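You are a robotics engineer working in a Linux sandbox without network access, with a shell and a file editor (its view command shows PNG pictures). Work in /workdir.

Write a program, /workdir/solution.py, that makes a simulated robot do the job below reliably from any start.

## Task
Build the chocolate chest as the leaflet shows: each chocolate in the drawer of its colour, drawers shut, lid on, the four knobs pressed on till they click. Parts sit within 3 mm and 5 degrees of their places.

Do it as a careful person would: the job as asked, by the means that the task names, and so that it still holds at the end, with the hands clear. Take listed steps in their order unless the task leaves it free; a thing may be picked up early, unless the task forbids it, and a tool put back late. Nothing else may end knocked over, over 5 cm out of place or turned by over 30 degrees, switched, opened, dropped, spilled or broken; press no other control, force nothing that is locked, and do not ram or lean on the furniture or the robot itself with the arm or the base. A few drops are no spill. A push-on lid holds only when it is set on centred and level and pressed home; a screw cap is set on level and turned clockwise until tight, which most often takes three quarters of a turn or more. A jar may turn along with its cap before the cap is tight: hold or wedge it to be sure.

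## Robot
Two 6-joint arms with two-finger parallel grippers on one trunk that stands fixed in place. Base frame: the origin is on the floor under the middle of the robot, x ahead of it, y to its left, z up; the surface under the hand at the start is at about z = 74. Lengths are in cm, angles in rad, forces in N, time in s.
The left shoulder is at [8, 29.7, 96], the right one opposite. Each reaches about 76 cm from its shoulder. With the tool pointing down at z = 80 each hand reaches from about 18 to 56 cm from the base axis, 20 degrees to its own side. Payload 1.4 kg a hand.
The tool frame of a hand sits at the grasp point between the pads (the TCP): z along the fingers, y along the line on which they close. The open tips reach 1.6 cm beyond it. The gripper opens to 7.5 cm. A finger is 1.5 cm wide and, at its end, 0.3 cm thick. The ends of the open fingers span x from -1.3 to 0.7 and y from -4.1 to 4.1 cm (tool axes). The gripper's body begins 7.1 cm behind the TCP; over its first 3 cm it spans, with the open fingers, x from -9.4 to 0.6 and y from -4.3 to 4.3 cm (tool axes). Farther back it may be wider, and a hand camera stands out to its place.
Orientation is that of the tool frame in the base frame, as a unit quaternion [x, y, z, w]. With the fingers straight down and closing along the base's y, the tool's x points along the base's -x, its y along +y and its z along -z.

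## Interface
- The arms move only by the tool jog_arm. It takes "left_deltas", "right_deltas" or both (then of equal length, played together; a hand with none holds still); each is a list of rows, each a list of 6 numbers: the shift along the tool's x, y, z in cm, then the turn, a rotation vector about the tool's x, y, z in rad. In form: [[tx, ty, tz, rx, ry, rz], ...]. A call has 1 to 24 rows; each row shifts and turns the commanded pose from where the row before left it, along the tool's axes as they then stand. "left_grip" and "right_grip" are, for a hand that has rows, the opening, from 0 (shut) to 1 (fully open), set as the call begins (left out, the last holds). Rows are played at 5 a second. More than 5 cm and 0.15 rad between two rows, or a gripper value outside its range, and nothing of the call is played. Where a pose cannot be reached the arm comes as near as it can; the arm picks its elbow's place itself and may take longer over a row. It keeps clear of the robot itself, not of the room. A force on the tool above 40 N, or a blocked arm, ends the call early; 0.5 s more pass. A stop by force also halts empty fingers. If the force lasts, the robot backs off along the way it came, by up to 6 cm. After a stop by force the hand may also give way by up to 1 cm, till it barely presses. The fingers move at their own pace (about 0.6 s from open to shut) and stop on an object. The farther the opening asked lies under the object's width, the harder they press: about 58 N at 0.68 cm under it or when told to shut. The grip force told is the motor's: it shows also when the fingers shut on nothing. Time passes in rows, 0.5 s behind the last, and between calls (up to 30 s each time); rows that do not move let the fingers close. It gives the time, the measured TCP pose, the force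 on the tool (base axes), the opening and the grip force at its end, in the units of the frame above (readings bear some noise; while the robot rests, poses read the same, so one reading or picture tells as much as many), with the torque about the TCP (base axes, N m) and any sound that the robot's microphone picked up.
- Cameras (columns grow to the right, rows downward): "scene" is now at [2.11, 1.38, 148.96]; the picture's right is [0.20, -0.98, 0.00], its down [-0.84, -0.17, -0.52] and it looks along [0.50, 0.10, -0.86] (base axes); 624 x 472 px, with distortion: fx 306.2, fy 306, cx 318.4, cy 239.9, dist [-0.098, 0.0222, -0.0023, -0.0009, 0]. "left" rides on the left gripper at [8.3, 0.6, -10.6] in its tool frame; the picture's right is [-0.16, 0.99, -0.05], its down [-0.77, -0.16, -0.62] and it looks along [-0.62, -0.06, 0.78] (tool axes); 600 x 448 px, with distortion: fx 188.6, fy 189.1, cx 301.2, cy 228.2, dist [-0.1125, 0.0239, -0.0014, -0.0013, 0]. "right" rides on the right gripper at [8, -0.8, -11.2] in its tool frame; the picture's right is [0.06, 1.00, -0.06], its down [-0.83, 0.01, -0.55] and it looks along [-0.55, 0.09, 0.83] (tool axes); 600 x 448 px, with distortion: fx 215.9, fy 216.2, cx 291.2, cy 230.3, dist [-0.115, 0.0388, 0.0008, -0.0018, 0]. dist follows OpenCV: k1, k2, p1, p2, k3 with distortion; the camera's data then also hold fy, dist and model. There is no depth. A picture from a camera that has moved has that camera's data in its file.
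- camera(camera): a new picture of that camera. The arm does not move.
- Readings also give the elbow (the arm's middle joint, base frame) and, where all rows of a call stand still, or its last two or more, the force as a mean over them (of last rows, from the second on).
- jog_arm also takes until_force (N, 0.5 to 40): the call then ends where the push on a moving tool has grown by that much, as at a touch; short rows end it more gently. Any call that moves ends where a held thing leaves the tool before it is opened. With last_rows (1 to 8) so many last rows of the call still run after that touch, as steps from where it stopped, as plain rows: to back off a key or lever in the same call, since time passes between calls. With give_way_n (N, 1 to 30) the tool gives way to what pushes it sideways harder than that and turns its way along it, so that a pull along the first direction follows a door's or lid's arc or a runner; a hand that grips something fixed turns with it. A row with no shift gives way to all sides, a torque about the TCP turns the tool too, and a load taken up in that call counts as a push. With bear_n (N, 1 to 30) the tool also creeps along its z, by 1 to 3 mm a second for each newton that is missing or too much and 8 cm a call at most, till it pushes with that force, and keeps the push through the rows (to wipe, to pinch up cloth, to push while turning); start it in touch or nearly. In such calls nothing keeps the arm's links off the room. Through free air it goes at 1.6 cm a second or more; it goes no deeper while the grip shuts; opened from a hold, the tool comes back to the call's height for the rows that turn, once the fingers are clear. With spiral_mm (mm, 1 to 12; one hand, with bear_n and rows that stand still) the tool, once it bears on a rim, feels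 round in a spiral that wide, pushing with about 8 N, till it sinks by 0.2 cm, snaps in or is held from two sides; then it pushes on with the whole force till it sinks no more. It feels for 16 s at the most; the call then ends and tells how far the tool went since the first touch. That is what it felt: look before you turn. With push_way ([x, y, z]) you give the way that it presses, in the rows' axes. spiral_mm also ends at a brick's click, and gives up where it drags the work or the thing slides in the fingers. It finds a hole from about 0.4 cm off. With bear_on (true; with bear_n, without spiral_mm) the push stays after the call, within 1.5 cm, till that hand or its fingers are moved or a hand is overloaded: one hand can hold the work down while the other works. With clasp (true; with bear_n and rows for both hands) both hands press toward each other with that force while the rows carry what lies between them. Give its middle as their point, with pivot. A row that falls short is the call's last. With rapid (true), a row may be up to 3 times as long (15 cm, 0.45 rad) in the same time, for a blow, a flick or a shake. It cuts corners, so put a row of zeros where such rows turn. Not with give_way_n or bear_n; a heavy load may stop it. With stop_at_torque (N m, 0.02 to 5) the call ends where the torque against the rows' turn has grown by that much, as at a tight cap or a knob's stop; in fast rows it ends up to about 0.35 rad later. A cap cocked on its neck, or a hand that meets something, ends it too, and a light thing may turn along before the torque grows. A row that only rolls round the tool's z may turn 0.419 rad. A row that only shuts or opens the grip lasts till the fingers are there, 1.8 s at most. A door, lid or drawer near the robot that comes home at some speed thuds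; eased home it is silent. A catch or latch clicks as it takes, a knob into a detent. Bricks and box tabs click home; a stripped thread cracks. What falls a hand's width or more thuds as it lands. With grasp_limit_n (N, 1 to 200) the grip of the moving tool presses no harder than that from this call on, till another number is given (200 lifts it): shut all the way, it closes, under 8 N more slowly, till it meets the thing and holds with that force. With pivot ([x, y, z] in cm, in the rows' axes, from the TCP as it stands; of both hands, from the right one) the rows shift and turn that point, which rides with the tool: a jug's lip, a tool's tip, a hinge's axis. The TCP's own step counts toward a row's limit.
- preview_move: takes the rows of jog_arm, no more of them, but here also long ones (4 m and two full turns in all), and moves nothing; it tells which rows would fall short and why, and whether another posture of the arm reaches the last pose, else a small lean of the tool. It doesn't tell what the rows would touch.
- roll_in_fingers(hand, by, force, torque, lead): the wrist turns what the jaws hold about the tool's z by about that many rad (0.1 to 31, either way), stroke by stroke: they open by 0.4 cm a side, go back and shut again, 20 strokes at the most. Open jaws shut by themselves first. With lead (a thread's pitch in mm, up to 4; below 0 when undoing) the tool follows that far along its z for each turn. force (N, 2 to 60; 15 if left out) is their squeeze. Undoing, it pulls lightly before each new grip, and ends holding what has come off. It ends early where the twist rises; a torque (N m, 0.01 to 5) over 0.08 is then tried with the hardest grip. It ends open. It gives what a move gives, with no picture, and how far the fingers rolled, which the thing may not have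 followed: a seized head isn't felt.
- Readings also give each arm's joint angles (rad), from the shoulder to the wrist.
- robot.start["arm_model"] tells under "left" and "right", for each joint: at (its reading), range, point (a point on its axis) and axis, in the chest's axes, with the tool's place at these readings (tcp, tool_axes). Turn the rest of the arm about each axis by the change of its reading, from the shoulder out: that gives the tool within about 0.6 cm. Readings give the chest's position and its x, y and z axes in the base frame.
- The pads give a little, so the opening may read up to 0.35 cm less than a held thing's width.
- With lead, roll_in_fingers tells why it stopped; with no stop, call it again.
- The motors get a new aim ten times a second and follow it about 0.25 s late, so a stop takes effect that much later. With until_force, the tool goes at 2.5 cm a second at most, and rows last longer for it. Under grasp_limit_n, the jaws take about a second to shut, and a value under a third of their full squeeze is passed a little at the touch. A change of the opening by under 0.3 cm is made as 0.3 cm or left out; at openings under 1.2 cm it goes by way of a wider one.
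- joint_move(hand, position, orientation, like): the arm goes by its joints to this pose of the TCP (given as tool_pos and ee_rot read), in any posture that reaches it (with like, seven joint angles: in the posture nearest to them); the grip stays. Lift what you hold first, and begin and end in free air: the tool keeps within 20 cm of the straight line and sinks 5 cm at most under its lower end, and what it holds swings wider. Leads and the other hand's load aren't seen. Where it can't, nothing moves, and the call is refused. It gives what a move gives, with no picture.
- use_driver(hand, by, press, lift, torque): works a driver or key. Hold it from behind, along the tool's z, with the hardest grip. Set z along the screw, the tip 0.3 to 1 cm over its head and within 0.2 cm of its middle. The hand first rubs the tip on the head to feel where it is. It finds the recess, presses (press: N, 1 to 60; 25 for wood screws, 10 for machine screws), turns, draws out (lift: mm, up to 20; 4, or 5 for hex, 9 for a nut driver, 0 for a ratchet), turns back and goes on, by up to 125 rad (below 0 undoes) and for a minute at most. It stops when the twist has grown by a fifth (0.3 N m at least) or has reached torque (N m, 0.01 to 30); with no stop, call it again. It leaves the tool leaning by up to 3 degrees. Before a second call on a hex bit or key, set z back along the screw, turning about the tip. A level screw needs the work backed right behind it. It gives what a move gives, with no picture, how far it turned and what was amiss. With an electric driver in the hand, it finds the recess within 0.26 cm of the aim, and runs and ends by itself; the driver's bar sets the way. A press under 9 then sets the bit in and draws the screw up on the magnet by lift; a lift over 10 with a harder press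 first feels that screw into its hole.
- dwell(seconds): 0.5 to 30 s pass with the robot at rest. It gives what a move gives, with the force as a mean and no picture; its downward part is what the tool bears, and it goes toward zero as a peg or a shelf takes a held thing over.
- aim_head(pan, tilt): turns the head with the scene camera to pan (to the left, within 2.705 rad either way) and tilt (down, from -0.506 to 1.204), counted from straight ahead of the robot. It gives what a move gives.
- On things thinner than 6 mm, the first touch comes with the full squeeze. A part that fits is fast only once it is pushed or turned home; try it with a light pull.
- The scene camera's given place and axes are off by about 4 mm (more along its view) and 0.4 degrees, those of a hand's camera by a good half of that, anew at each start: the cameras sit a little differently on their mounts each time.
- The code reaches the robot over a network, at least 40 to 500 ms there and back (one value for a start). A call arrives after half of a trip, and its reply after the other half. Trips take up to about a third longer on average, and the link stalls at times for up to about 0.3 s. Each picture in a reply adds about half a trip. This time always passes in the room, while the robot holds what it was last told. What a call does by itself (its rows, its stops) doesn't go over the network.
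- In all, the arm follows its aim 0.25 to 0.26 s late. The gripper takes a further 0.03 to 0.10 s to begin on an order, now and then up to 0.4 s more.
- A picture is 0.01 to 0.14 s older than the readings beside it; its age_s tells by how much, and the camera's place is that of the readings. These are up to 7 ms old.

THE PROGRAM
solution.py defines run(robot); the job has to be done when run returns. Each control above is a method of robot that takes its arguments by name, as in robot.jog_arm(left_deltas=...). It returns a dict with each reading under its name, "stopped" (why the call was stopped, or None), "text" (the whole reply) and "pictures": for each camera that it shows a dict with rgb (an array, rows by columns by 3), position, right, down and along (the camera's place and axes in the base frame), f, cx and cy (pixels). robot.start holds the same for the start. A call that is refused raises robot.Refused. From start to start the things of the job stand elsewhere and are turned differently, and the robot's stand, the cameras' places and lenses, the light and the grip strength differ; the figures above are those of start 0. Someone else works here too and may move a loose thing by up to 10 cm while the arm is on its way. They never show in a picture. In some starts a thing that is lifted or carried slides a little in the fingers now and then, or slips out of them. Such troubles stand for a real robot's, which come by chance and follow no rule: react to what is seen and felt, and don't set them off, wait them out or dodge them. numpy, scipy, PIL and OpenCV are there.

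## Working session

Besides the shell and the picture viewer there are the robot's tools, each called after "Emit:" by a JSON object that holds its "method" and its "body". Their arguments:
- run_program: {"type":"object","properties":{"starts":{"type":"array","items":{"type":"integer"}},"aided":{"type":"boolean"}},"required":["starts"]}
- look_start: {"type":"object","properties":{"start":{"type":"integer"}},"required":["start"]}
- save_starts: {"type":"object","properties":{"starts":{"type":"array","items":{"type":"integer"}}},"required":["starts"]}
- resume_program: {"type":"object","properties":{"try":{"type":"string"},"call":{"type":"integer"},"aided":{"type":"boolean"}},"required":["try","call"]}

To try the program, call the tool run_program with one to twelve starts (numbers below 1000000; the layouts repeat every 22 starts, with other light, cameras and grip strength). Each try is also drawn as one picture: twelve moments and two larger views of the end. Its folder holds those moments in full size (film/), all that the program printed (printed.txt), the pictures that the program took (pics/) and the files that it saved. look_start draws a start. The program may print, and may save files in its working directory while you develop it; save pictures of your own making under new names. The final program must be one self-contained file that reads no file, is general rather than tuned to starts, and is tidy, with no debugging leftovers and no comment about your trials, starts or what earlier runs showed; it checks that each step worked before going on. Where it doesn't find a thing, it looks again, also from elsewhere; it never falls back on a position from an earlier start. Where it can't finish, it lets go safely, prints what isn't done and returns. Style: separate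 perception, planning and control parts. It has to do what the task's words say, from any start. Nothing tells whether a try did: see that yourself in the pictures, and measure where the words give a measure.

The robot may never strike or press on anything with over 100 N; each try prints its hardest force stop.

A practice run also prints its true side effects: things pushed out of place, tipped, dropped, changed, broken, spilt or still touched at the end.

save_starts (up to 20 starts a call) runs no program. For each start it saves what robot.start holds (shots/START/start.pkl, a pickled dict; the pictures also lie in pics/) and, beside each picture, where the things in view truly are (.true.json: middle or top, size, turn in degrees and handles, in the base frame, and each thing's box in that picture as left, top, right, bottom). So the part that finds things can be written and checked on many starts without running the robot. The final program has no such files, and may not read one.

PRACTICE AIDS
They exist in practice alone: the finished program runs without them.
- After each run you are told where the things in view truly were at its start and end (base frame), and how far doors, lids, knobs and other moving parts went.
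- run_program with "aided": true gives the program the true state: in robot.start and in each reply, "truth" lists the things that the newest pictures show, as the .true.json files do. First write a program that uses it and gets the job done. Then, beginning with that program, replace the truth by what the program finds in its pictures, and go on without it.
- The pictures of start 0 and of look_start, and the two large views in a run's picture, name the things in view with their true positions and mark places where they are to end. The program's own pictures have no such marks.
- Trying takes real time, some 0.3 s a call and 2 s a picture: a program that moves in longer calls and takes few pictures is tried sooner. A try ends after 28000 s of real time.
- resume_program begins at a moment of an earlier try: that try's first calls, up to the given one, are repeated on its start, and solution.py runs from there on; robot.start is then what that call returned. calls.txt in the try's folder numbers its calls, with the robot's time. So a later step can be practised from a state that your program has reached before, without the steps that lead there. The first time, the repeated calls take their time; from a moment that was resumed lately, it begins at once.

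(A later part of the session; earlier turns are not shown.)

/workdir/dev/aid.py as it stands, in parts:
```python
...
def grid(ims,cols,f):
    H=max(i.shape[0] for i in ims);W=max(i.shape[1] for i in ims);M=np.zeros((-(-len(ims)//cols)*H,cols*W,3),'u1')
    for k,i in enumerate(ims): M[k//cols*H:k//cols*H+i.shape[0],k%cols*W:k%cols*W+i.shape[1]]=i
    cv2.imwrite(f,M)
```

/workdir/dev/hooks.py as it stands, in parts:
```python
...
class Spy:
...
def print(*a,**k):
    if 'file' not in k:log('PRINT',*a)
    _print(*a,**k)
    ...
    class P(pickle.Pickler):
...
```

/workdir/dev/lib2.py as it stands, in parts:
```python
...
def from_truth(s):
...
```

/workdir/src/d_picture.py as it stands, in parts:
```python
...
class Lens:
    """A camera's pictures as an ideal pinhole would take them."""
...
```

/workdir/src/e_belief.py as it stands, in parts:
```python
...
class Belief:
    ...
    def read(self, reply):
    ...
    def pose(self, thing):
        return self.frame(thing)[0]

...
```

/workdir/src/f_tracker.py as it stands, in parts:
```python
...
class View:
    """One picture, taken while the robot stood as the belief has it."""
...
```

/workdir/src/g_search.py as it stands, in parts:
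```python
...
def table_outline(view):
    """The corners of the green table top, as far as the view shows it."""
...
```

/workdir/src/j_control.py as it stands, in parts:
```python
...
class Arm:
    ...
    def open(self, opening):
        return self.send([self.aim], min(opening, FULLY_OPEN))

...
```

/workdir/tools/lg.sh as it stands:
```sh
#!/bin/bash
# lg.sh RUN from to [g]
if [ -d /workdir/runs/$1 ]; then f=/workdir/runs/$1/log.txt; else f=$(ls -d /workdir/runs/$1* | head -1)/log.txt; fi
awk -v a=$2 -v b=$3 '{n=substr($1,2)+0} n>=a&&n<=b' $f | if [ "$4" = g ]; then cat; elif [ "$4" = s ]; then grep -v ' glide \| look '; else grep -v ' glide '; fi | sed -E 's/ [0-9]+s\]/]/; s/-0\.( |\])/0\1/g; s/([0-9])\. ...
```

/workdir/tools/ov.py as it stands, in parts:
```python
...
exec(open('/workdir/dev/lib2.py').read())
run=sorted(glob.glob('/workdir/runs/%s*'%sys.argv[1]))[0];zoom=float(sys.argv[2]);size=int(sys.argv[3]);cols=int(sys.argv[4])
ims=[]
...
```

View /workdir/runs/038_start6/film.png

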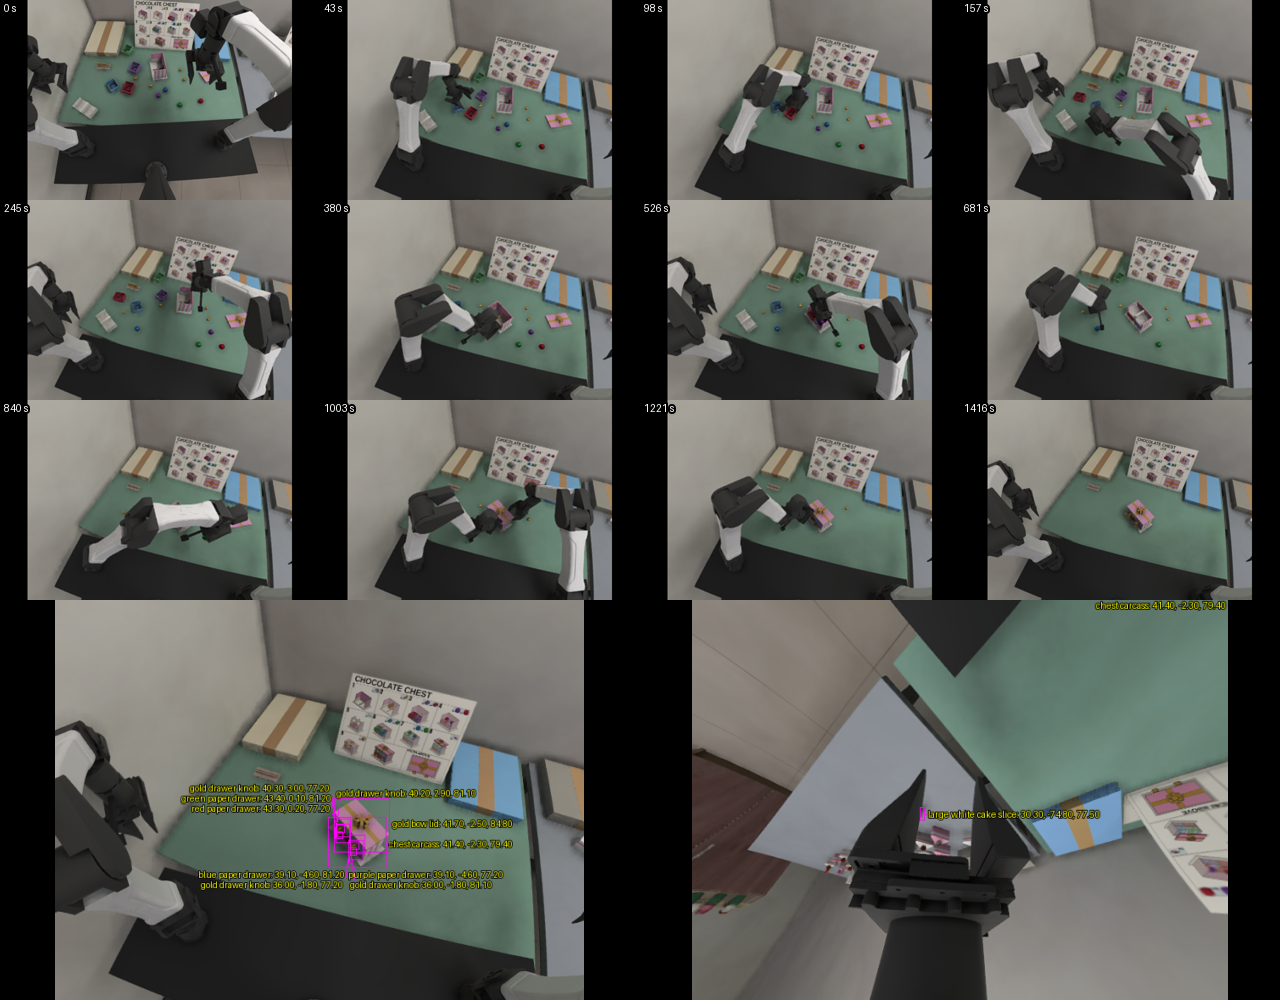

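```bash
cd /workdir; sed -i "s|^run=sorted(glob.glob('/workdir/runs/%s\*'%sys.argv\[1\]))\[0\]|run=sorted(glob.glob('/workdir/runs/%s*'%sys.argv[1]),key=len)[0]|" tools/ov.py; cat > /tmp/w.py <<'E'
exec(open('/workdir/dev/lib2.py').read())
ims=[]
for s in range(22):
    st=pickle.load(open('/workdir/shots/%d/start.pkl'%s,'rb'));B,P=from_truth(s)
    shot=st['pictures']['scene'];v=View(B,'scene',Lens(shot),shot);o=table_outline(v)
    o2=cv2.approxPolyDP(o,2,True)[:,0]
    ys=[(round(B.pose(p)[1,3]),k) for k,p in P.items()]
    print(s,o2.round().astype(int).tolist(),max(ys),min(ys),np.round(st['left_tool_pos']),np.round(st['right_tool_pos']))
    ims.append(cv2.resize(np.asarray(shot['rgb'])[...,::-1].astype('u1'),(250,190)))
grid(ims,6,'/tmp/ov.png')
E
python3 /tmp/w.py; head -12 runs/038_start6/calls.txt | cut -c1-300
```

```text
0 [[54, 68], [28, 69], [19, -6], [19, -36], [49, -38], [75, 12], [81, 38]] (56, 'shelf') (-22, 'lid') [29. 26. 97.] [27. -3. 97.]
1 [[60, -46], [76, -15], [73, 25], [65, 56], [57, 60], [47, 60], [19, 43], [19, -44], [22, -46]] (46, 'shelf') (-34, 'lid') [ 30.  14. 100.] [ 31. -13.  97.]
2 [[78, -22], [102, 14], [51, 78], [29, 59], [20, 46], [20, -1], [29, -33]] (62, 'stand') (-17, 'green chocolate') [32. 31. 96.] [ 30. -38.  96.]
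3 [[53, 76], [41, 74], [24, 58], [19, 47], [18, 2], [23, -31], [51, -28], [60, -20], [73, 18], [57, 74]] (61, 'stand') (-7, 'lid') [30. 29. 98.] [27.  0. 98.]
4 [[54, -44], [90, -24], [92, -20], [73, 59], [47, 66], [29, 55], [25, 48], [19, 20], [19, -34]] (46, 'lid') (-24, 'knob1') [35. 26. 98.] [ 29. -41.  98.]
5 [[20, -38], [58, -41], [62, -36], [69, -7], [68, 57], [58, 65], [49, 64], [19, 41]] (48, 'stand') (-25, 'green chocolate') [33. 21. 98.] [ 27.  -5. 100.]
6 [[71, 49], [22, 54], [19, 26], [20, -51], [61, -57], [70, -24], [75, 8]] (39, 'shelf') (-39, 'lid') [29. 42. 98.] [ 27. -19. 103.]
7 [[63, 65], [40, 63], [28, 56], [18, 46], [26, -46], [51, -43], [76, 4], [81, 35]] (48, 'shelf') (-20, 'lid') [33. 22. 97.] [26. -7. 99.]
8 [[66, 56], [21, 57], [18, 55], [19, -42], [22, -49], [61, -51], [73, 29]] (37, 'stand') (-38, 'knob4') [29. 42. 97.] [ 33. -21.  98.]
9 [[54, -28], [60, -20], [68, 12], [53, 69], [43, 73], [11, 72], [4, 67], [24, -32]] (60, 'stand') (-18, 'knob4') [ 31.  24. 100.] [27. -0. 96.]
10 [[100, -3], [99, 4], [67, 44], [40, 63], [20, 45], [19, -14], [22, -37], [54, -35]] (56, 'shelf') (-25, 'knob4') [ 30.  14. 100.] [ 31. -13.  97.]
11 [[64, -48], [78, -21], [75, 22], [62, 48], [49, 59], [37, 61], [24, 51], [19, -8], [19, -44]] (44, 'shelf') (-27, 'lid') [29. 16. 98.] [ 30. -15.  98.]
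12 [[73, -32], [103, 1], [56, 71], [43, 70], [21, 48], [19, 38], [19, 2], [28, -38], [32, -42]] (52, 'stand') (-21, 'lid') [ 32.  23. 101.] [ 31. -11.  97.]
13 [[50, -28], [60, -20], [68, 12], [67, 33], [51, 72], [18, 76], [5, 69], [19, -15], [25, -31]] (60, 'stand') (-16, 'lid') [33. 28. 98.] [27. -1. 98.]
14 [[25, -39], [75, -29], [81, 1], [52, 64], [42, 67], [27, 55], [19, 40], [19, -12]] (55, 'stand') (-18, 'lid') [32. 23. 96.] [ 29. -41.  96.]
15 [[35, 62], [20, 12], [19, -42], [66, -56], [68, -55], [77, 9], [64, 41], [46, 58]] (36, 'stand') (-31, 'lid') [ 26.  10. 102.] [ 29. -17. 101.]
16 [[50, 56], [38, 56], [19, 43], [19, -46], [22, -50], [54, -49], [62, -39], [74, -6], [74, 7], [64, 43]] (38, 'stand') (-33, 'shelf') [31. 12. 98.] [ 25. -11. 102.]
17 [[24, -33], [55, -29], [60, -20], [71, 12], [62, 77], [47, 76], [20, 46], [20, 7]] (60, 'stand') (-4, 'lid') [ 31.  29. 101.] [27. -1. 96.]
18 [[20, -34], [61, -32], [65, -29], [71, 0], [58, 65], [51, 70], [44, 71], [19, 46]] (57, 'shelf') (-18, 'knob3') [32. 23. 98.] [27. -6. 98.]
19 [[95, -37], [98, -33], [106, -1], [64, 64], [58, 66], [31, 61], [20, 47], [29, -45]] (50, 'shelf') (-31, 'lid') [32. 22. 98.] [ 28. -44.  98.]
20 [[100, 38], [35, 71], [24, 72], [19, 41], [19, -34], [87, -44]] (56, 'lid') (-24, 'shelf') [ 26.  30. 103.] [ 31. -38.  97.]
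21 [[33, 66], [26, 61], [20, 49], [19, -38], [53, -41], [60, -34], [69, -3], [73, 35], [48, 61]] (47, 'stand') (-20, 'shelf') [ 30.  32. 100.] [27. -3. 99.]
1 0.9 s joint_move
2 1.8 s joint_move
3 3.6 s jog_arm
4 4.4 s joint_move
5 5.6 s jog_arm
6 6.4 s joint_move
7 7.7 s jog_arm
8 8.6 s joint_move
9 11.8 s jog_arm
10 13.3 s aim_head
11 13.4 s camera
12 17.5 s camera
```

View /tmp/ov.png

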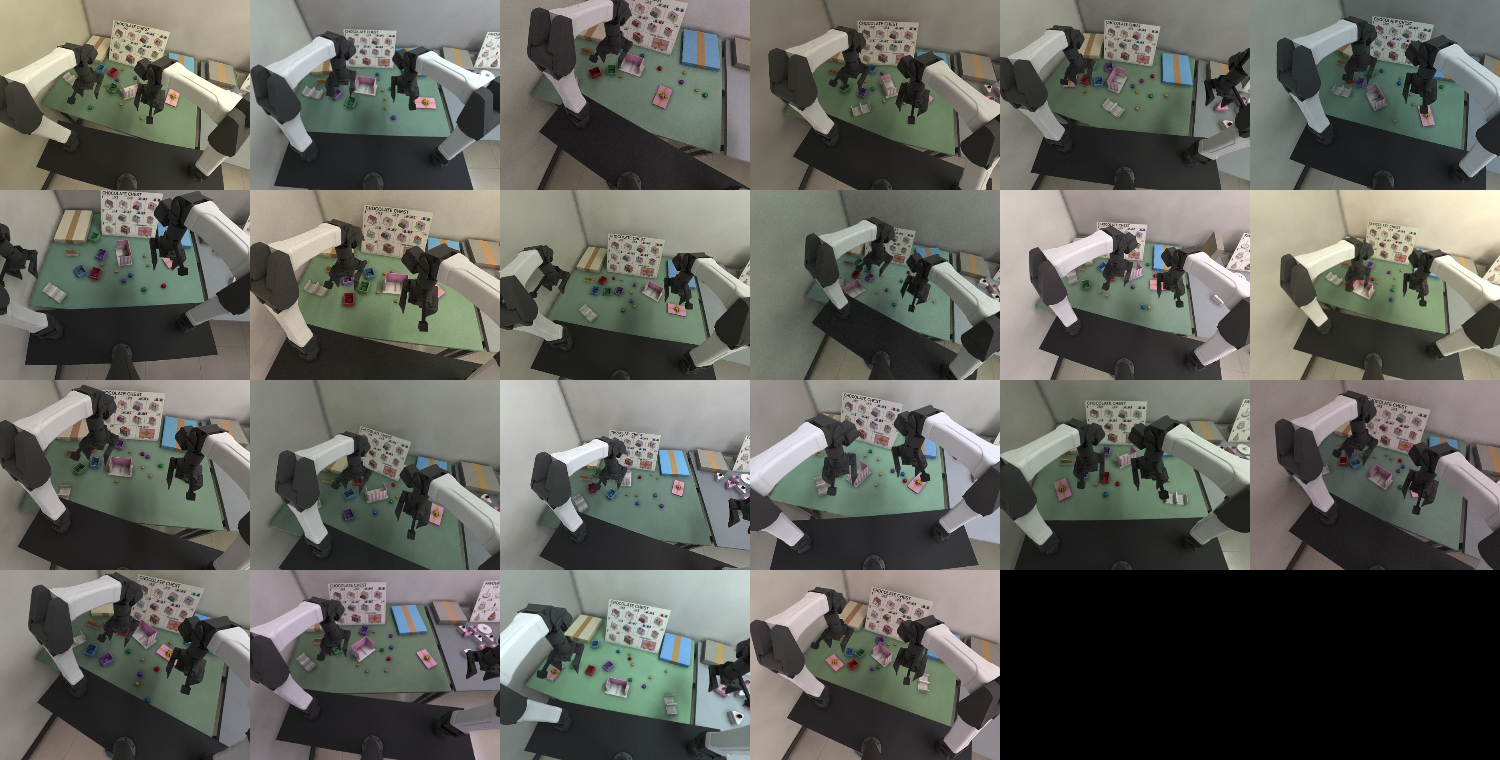

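```bash
cd /workdir; tools/lg.sh 038_start1 46 66 g | grep -v TEXT; echo; tools/lg.sh 038_start1 140 156| grep -v TEXT; echo; tools/lg.sh 038_start4 70 80 g| grep -v TEXT; echo; tools/lg.sh 038_start10 76 88 g| grep -v TEXT;  tools/lg.sh 038_start10 162 172 g| grep -v TEXT; echo; tools/lg.sh 038_start8 118 142 g| grep -v TEXT; echo; tools/lg.sh 038_start9 294 310 g| grep -v TEXT
```

```text
[48] look l [1.4 0.9 0.2 -0.1 0.4 -0.2] 7 | green drawer 1 0.97 0.98 1.00 [-0.7 0.2 0 0 0 -0.2]
[52] look l [0.9 0.6 -0.7 0 0.2 0] 7 | green drawer 1 0.85 0.98 1.00 [0.2 0.2 0 0 0 0]
[53] glide l True left [4.6 -0.4 0.7 0 0.5 -0.1] aim-q [-3 7 -4 -6 0 -2] way [-1 1 0 -1 0 0] dq [5 -6 -7 1 0 -6] q2 0.78
[54] glide l nudge left [-0.9 -0.1 -0.8 0.2 -0.6 0] aim-q [4 13 -1 6 2 7] way [1 1 0 1 0 1] dq [-4 4 -8 14 2 1] q2 0.78
[55] gap 5.38 of 5.57 22.1 force [-0.39 0.09 0.66]
[56] glide l True left [-2.3 -0.5 0.2 0.2 -1.1 0.1] aim-q [3 -13 7 2 -1 -5] way [0 -1 0 1 0 -1] dq [0 6 -12 28 -3 4] q2 0.77
[57] look l [1.2 0.7 0.5 -0.2 0.4 -0.1] 5 | green drawer 1 0.92 0.97 1.00 [-0.3 2.3 -26.6 0.9 0 0]
[57] SETDOWN green drawer [32 36] 30
[59] STOP stopped in row 3 (left hand): the held thing left the tool; the commanded pose is now the measured one
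[64] look l [-0.3 0.9 1.1 0.2 0.4 0.5] 4 | green drawer 0 0.00 0.03 1.00 [0 0 0.1 0.1 0 0]
[64] PRINT the green drawer is not in the hand; trying again

[143] look l [0.2 -0.5 1.2 -0.2 0.1 0.2] 5 | carcass 1 0.73 0.94 0.89 [-0.3 0.1 0 0 0 -0.1]
[143] PICK divider left faces [0 0 2.7] 30 0 at [56 42] 0
[148] look l [0.5 -0.5 0 0.1 0 0.2] 1 | divider 1 0.71 0.98 1.00 [17.1 8.4 0.5 0.1 -1.6 0.9]
[148] PRINT the divider lies otherwise than planned for; trying again
[151] SURVEY missing []
[151] PICK divider left faces [0 -2.3 2.7] 20 0 at [56 42] -1
[154] look l [0.4 -0.4 0 0.1 0 0.1] 1 | divider 1 0.87 0.97 1.00 [15 10.1 0 0.1 -0.8 1.2]
[154] PRINT the divider lies otherwise than planned for; trying again
[154] PRINT the divider could not be fitted

[70] glide r True left [3.1 -1 -0.7 -0.4 0.8 -0.2] aim-q [2 15 -10 -13 1 -9] way [0 1 -1 -1 0 -1] dq [4 0 -1 -11 -12 -5] q2 0.36
[71] glide r nudge left [-1.2 0.3 -0.2 -0.7 -0.1 0.5] aim-q [0 1 -1 6 0 8] way [0 0 0 1 0 1] dq [4 1 1 1 -14 3] q2 0.36
[72] gap 1.67 of 1.78 56.3 force [0.42 0.12 -0.12]
[73] glide r True left [-1.1 0.1 0.2 -0.2 -1 -0.3] aim-q [0 -16 0 6 1 2] way [0 -1 0 1 0 1] dq [-1 6 -16 28 0 -8] q2 0.35
[74] look r [0.3 0.1 0 0 0 0.1] 5 | knob 1 0.89 1.00 0.97 [0.3 0.3 0.1 -0.2 0.4 0]
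[74] SETDOWN knob [30 22] 30
[76] STOP stopped in row 5 (right hand): the held thing left the tool; the commanded pose is now the measured one
[79] look r [0 0.3 0 -0.1 -0.1 0.2] 4 | knob 0 0.00 0.00 0.00 [0.1 0.1 0 0 0 0]
[79] PRINT the knob is not in the hand; trying again

[76] look l [-0.5 -0.2 0.1 0 0 -0.1] 5 | carcass 1 0.91 0.95 0.60 [0 0.2 0 0 0 0]
[77] glide l True left [1 0.8 -0.5 -0.1 -0.4 0.1] aim-q [-6 18 0 -9 -2 8] way [-1 1 0 -1 0 1] dq [0 5 -17 18 4 2] q2 -0.18
[78] gap 0.27 of 0.33 55.5 force [0.35 0.04 0]
[79] glide l True left [13 -4.2 3.5 0.7 1.5 -0.5] aim-q [-1 -23 -31 5 1 3] way [0 -1 -1 1 0 0] dq [3 -4 -25 0 2 1] q2 -0.18
[80] look l [-0.1 0 -0.1 0 0 -0.1] 5 | carcass 1 0.85 0.97 0.64 [0.4 0.4 -0.1 0.2 -0.2 0.1]
[80] SETDOWN carcass [40 8] 180
[83] STOP stopped in row 5 (left hand): the held thing left the tool; the commanded pose is now the measured one
[87] look l [0 0.2 0.5 -0.1 0 0.1] 4 | carcass 0 0.15 0.17 0.76 [0 0 0 0 0 0]
[87] PRINT the carcass is not in the hand; trying again
[165] look r [0.3 0.1 0 0 0.1 0] 6
[165] PICK divider left faces [0 0 2.7] 42 0 at [55 58] 106
[170] look l [0 -0.8 0.1 0 -0.1 -0.1] 2 | divider 0 0.37 0.57 0.79 [-0.1 0.1 0 0 0 0]
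[170] PRINT the divider is not where it was; trying again

[119] glide r True left [-6.2 -1.1 0.4 0.5 -0.8 -0.4] aim-q [-6 -11 -1 16 3 3] way [-1 -1 0 1 0 1] dq [-1 0 11 4 8 -2] q2 0.56
[120] look r [-0.1 1 -0.1 0.1 0 0] 6 | carcass 1 0.72 0.95 0.74 [0.5 -0.3 0 0 0 -0.1]
[120] PICK divider left faces [0 0 2.7] 42 0 at [56 38] -4
[124] STOP stopped in row 3 (left hand): the arm was blocked (forearm on something outside); the commanded pose is now the measured one
[126] STOP stopped in row 3 (left hand): the arm was blocked; the commanded pose is now the measured one
[128] STOP stopped in row 4 (left hand): the arm was blocked; the commanded pose is now the measured one
[130] look l [0.2 -0.4 -1.4 -0.1 0 0] 5 | divider 1 0.83 0.93 0.73 [-0.3 -0.3 -0.1 -0.1 0 -0.1]
[135] look l [-1 1.1 -0.4 0 -0.1 -0.3] 1 | divider 1 0.71 0.75 0.94 [-5.9 -0.4 -0.1 0 -0.6 1.7]
[136] glide l True left [0.3 0.7 1 -0.1 0.9 0.2] aim-q [3 -2 7 -6 2 9] way [1 0 1 -1 0 1] dq [-8 1 -4 4 14 8] q2 -0.65
[137] gap 1.12 of 0.26 5.2 force [0.27 0 -0.06]
[138] glide l True left [15 0.8 18.9 -0.5 1.3 -0.5] aim-q [-4 -52 -32 61 22 -3] way [0 -1 -1 1 0 0] dq [-6 -32 -26 54 22 -6] q2 -0.65
[139] STOP stopped in row 7 (left hand): the held thing left the tool; the commanded pose is now the measured one
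[140] glide l False left [0.4 -3.1 -2.6 0.3 2.5 -0.8] aim-q [-1 -1 0 0 0 -2] way [0 -1 -1 1 -1 -1] dq [-11 -1 21 -9 44 1] q2 -0.72
[141] look l [0 0 0 0 0 0] 0 | divider unseen
[141] PRINT the divider is not in the hand; trying again

[294] CHECKPOINT 4
[294] PICK shelf left wall [5.97 0 2.4] 15 0 at [24 56] 121
[300] look l [0.3 -0.2 0.1 0 0.1 0] 3 | shelf 1 0.79 0.78 1.00 [0 0 0 0 0 0]
[302] look l [0.8 -0.1 0.3 -0.1 0.2 0] 3 | shelf 1 0.86 0.74 1.00 [-0.1 0 0 0 0 0]
[303] glide l True left [-1.4 -1.4 1.2 0.5 0.5 0.1] aim-q [0 8 -2 0 0 4] way [-1 1 0 -1 0 1] dq [7 -12 16 -16 2 -2] q2 0.48
[304] glide l nudge left [2.5 -1.8 0.5 0.9 1.1 -0.1] aim-q [5 7 -3 5 0 5] way [1 1 0 1 0 1] dq [-4 -12 16 -30 3 1] q2 0.49
[305] glide l nudge left [0 0 0.3 0.6 0.7 0.1] aim-q [1 6 0 6 -2 3] way [0 1 0 1 0 1] dq [-3 -11 18 -23 2 3] q2 0.48
[306] gap 0.07 of 0.18 53.3 force [-0.1 -0.43 0.46]
[307] glide l True left [-1 -0.3 0.7 -0.1 -0.1 -0.1] aim-q [3 -18 -11 11 -2 6] way [0 -1 -1 1 0 1] dq [0 -1 1 4 -2 -5] q2 0.46
[308] look l [0.2 0.1 0.2 -0.1 0 0] 3 | shelf 1 0.77 0.75 0.98 [-0.1 0.5 0.3 -0.1 0 -0.1]
[308] PRINT the shelf is not in the hand; trying again
```

```bash
cd /workdir; python3 tools/ov.py 038_start1 3 160 3 148 151 154; cp /tmp/ov.png /tmp/a.png; python3 tools/ov.py 038_start8 3 160 3 130 135 135r; cp /tmp/ov.png /tmp/b.png; python3 tools/ov.py 038_start10 3 160 3 170 170r 170r; python3 -c "
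import cv2,numpy as np
cv2.imwrite('/tmp/ov.png',np.vstack([cv2.imread('/tmp/%s.png'%k) for k in ('a','b','ov')]))"
```

```text
(no output)
```

View /tmp/ov.png

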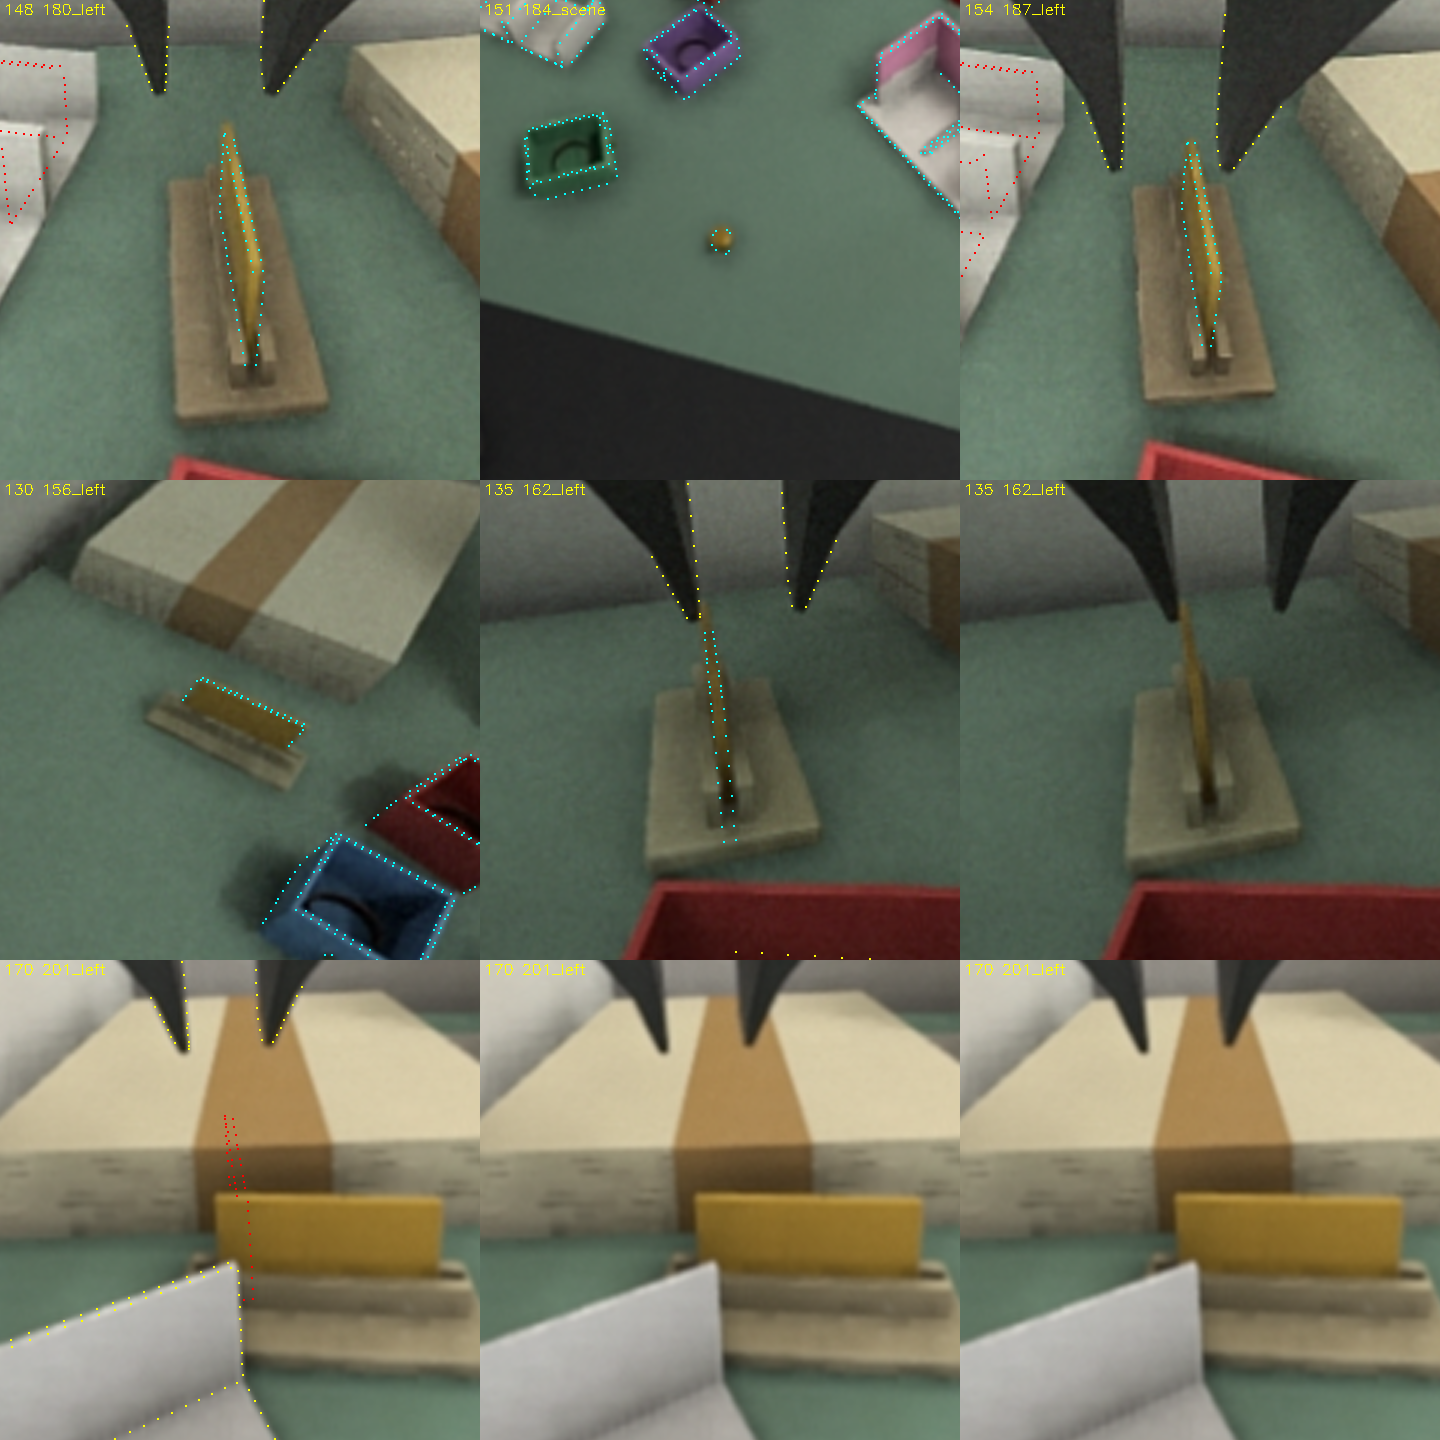

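```bash
cd /workdir; tools/lg.sh 038_start11 108 120 g | grep -v TEXT; echo;  tools/lg.sh 038_start11 400 409 | grep -v TEXT; echo; tools/lg.sh 038_start11 579 680 s| grep -v TEXT; echo; tools/lg.sh 038_start4 726 739 g| grep -v TEXT
```

```text
[110] look l [1.9 -6.2 -2.2 0.7 0 1] 3 | divider 1 0.91 0.99 0.80 [4.1 4.1 0 0.3 1.5 1.4]
[112] look l [1.2 -2.5 -1.3 0.2 0 0.5] 3 | divider 1 0.84 0.89 0.81 [3.2 2.5 0.3 -0.2 -0.4 0.3]
[113] glide l True left [5.2 2 4.7 -0.6 0.6 0.5] aim-q [6 -21 57 -41 1 -7] way [1 1 0 -1 0 -1] dq [-5 -42 62 -35 8 1] q2 -1.23
[114] glide l nudge left [3.2 3.1 2.6 -0.6 0.6 0.5] aim-q [1 8 -9 -2 9 -1] way [0 1 -1 1 1 0] dq [-4 -6 -1 -6 8 1] q2 -1.17
[115] glide l nudge left [-7.2 -6.8 -6.4 1.3 0.2 -0.7] aim-q [0 -15 46 -23 0 9] way [0 0 -1 0 0 1] dq [-5 -14 68 -22 6 9] q2 -1.24
[116] glide l True left [3.4 0.1 4.3 0 0.3 0.2] aim-q [3 0 -26 16 0 12] way [0 0 1 -1 0 1] dq [-3 -7 -2 10 5 4] q2 -1.17
[117] glide l nudge left [-7.3 -3.9 -6.9 0.6 0.2 -1] aim-q [1 -21 60 -33 2 3] way [0 0 -1 1 0 1] dq [-3 -20 83 -48 5 -7] q2 -1.25
[117] RELAX left [1 -21 60 -33 2 3]
[119] PRINT the hand does not get to the divider; trying again

[406] look r [1 0 -0.2 0 -0.1 0] 4 | green choc 1 0.92 1.00 1.00 [0 0.1 0 0 0 0]
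[408] look r [0.8 0.1 -0.1 0 -0.1 0.1] 3 | green choc 0 0.00 0.15 1.00 [0 0 0 0 0 0]
[408] PRINT the green choc is not where it was; trying again

[579] CHECKPOINT 6
[579] PICK purple drawer left sides [0 -2.5 1.7] 42 0 at [65 19] -109
[590] gap 5.45 of 5.51 9.1 force [-1.32 0.15 0.18]
[602] STEER purple drawer [-7.3 0.35] True [-0.2 -0.6 0.5] [-0.2 -0.7 -0.2] F [-1 0 0]
[604] STEER purple drawer [-5.8 0.25] True [-1.4 -3.8 -2.1] [-0.9 -3.4 -1.7] F [0 2 0]
[606] STEER purple drawer [-2.6 0.05] False [1.7 -48.8 -4.7] [12 -39.2 -3.1] F [-2 2 0]
[628] STEER purple drawer [-7.3 0.35] True [0.2 1.7 0.7] [0.5 1.9 2.1] F [-1 1 -1]
[632] STEER purple drawer [-5.8 0.25] False [-4.8 -6.3 -2.7] [-3.4 -5.2 -2.1] F [0 0 1]
[648] STEER purple drawer [-7.3 0.35] True [0.3 0.7 0.3] [0.3 0.7 0.8] F [0 0 0]
[650] STEER purple drawer [-5.8 0.25] True [-0.2 1.4 1] [-0.2 1.4 0.8] F [0 1 0]
[652] STEER purple drawer [-2.6 0.05] True [-0.2 -2.2 -0.4] [0 -2.1 0.2] F [-1 0 0]
[655] INSERTED purple drawer [0 -29.1 0 0 0 0]
[678] PRINT the purple drawer does not shut; trying again

[726] look l [-0.1 0.2 0 -0.1 0 0] 1 | knob 1 0.92 1.00 1.00 [0 0 0 0 0 0]
[727] glide l True left [-2.4 -0.5 1.6 0.1 -0.2 0.2] aim-q [-5 10 4 -4 -5 4] way [-1 1 1 -1 -1 1] dq [2 -8 3 8 1 2] q2 0.12
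[728] glide l nudge left [-1.7 0 1.6 0 0.1 0.1] aim-q [-2 7 -2 8 1 -2] way [0 1 0 1 0 0] dq [1 -10 4 2 1 2] q2 0.12
[729] glide l nudge left [-1.5 -1.1 -1 0.1 -0.2 0.2] aim-q [-1 11 0 9 1 -1] way [0 1 0 1 0 0] dq [2 -3 8 -1 1 2] q2 0.12
[730] glide l nudge left [-0.2 -0.3 -1 0 0.1 0.1] aim-q [-2 15 -4 9 1 -2] way [0 1 0 1 0 0] dq [1 -3 7 -7 1 2] q2 0.12
[731] gap 1.67 of 1.79 56.0 force [-0.21 0.2 0.47]
[732] glide l True left [-1.2 -0.9 -1.7 0.2 -0.3 0.5] aim-q [-3 -9 -3 14 1 -3] way [0 -1 0 1 0 -1] dq [0 1 8 -2 1 7] q2 0.12
[733] look l [0 0.1 -0.1 0 0 0] 1 | knob 1 0.97 1.00 0.94 [-0.3 0.2 -0.2 0 0.3 0]
[738] look l [0.6 0 -0.6 0.1 0 0.1] 3 | knob 1 1.00 1.00 0.98 [-0.2 -0.1 0.2 -0.1 0.2 -0.1] | red drawer 1 0.73 0.86 0.81 [0.7 -0.1 0.2 -0.1 0 0.2] | carcass 1 0.81 0.80 0.63 [0 0 0 0 0 0]
[738] PRINT the right hand does not get to its place; trying again
[738] SETDOWN knob [30 22] 30
```

```bash
cd /workdir; tools/lg.sh 038_start11 602 612 | grep -v TEXT; tools/lg.sh 038_start11 650 680 g| grep -v TEXT;  python3 tools/ov.py 038_start11 1.5 330 3 602 604 606 655 $(tools/lg.sh 038_start11 656 680 | grep look | head -2 | tr -d '[]' | cut -d' ' -f1)
```

```text
[602] look l [0 -0.3 -0.4 0.1 0 0] 4 | purple drawer 1 0.94 0.98 0.99 [0 0 0 0 0 0] | carcass 1 0.74 0.80 0.49 [0 0 0 0 0 0]
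[602] STEER purple drawer [-7.3 0.35] True [-0.2 -0.6 0.5] [-0.2 -0.7 -0.2] F [-1 0 0]
[604] look l [-0.2 -0.2 -0.4 0.1 0 0] 4 | purple drawer 1 0.98 0.99 0.99 [0 0 0 0.1 0 0] | carcass 1 0.73 0.75 0.53 [0 0 0 0 0 0]
[604] STEER purple drawer [-5.8 0.25] True [-1.4 -3.8 -2.1] [-0.9 -3.4 -1.7] F [0 2 0]
[606] look l [0 -0.2 -0.3 0.1 0.1 0] 4 | purple drawer 1 0.96 0.98 0.99 [0 0 0.1 0 0 0] | carcass 1 0.77 0.80 0.51 [0.1 30.7 0 0 0 -8.8]
[606] STEER purple drawer [-2.6 0.05] False [1.7 -48.8 -4.7] [12 -39.2 -3.1] F [-2 2 0]
[608] look l [-0.3 0.1 0.3 -0.1 0 -0.1] 4 | purple drawer 1 0.97 0.97 0.99 [0 0 0 0 0 0] | carcass 1 0.74 0.84 0.52 [0 -0.4 0 0 0 0.3]
[650] look l [-0.1 0.2 0.1 0 -0.1 0.1] 4 | purple drawer 1 0.98 0.97 0.99 [0 0 0 0 0 0] | carcass 1 0.65 0.82 0.56 [0 0.1 0 0 0 -0.2]
[650] STEER purple drawer [-5.8 0.25] True [-0.2 1.4 1] [-0.2 1.4 0.8] F [0 1 0]
[651] glide l True left [0.9 1.1 -0.9 0 0.2 -0.2] aim-q [-8 16 -13 -3 10 8] way [-1 1 -1 1 1 1] dq [-1 1 1 -8 1 -1] q2 0.47
[652] look l [-0.7 0.1 -0.4 0.1 0 -0.1] 4 | purple drawer 1 0.95 0.98 0.99 [0 0 0 0 0 0] | carcass 1 0.82 0.90 0.65 [-0.1 0.2 0 0 0 0]
[652] STEER purple drawer [-2.6 0.05] True [-0.2 -2.2 -0.4] [0 -2.1 0.2] F [-1 0 0]
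[654] glide l True left [-2.3 3.9 -1.1 -0.4 0.3 0.1] aim-q [-2 -10 -2 3 2 1] way [1 -1 0 1 0 -1] dq [-8 -1 18 -20 -5 7] q2 0.46
[655] look l [-0.4 0 0 0 0 0] 5 | purple drawer 0 0.26 0.61 1.00 [0 0 0 0 0 0] | carcass 1 0.66 0.69 0.70 [-0.2 0.1 0 0 0 0]
[655] INSERTED purple drawer [0 -29.1 0 0 0 0]
[660] glide l True left [1.2 0.5 0.2 -0.3 0.2 -0.1] aim-q [-4 14 -15 5 2 5] way [-1 1 -1 1 1 1] dq [3 -2 -1 0 -6 -2] q2 0.45
[661] glide l True left [-0.9 0.3 -2 -0.2 0 0.1] aim-q [-4 14 -2 -4 4 7] way [-1 1 -1 1 1 1] dq [3 -3 12 -9 -5 -1] q2 -0.56
[662] look l [-0.6 0.3 0.1 -0.1 0.1 0] 6 | purple drawer 0 0.20 0.39 1.00 [0 0 0 0 0 0] | carcass 1 0.64 0.71 0.70 [-0.1 0.2 0 0 0 -0.1]
[668] glide l True left [-1.7 0 0.2 0.2 -0.6 0] aim-q [0 17 -17 18 -4 7] way [0 1 -1 1 -1 1] dq [-4 0 -4 13 7 -1] q2 0.45
[669] glide l True left [-1.7 0.9 0.3 0 -0.1 -0.1] aim-q [-6 7 3 -1 8 6] way [-1 1 -1 1 1 1] dq [1 -10 17 -7 -1 -2] q2 -0.57
[670] look l [-0.5 0.3 -0.3 0 0.1 0] 6 | purple drawer 0 0.22 0.37 1.00 [0 0 0 0 0 0] | carcass 1 0.60 0.70 0.71 [-0.1 0.2 0 0 0 -0.1]
[676] glide l True left [-1.5 -1 2.2 0.1 -0.4 -0.1] aim-q [-2 8 -7 2 1 3] way [-1 1 -1 0 0 1] dq [5 -7 4 9 2 -5] q2 0.43
[677] glide l True left [-0.3 0.7 1.1 -0.2 -0.4 0.1] aim-q [-5 22 -28 22 7 8] way [-1 1 -1 1 1 1] dq [2 5 -14 16 -2 1] q2 -0.54
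[678] look l [-0.4 0.3 -0.3 0 0.1 0] 6 | purple drawer 0 0.26 0.35 0.93 [0 0 0 0 0 0] | carcass 1 0.59 0.73 0.71 [-0.1 0.1 0 0 0 -0.1]
[678] PRINT the purple drawer does not shut; trying again
```

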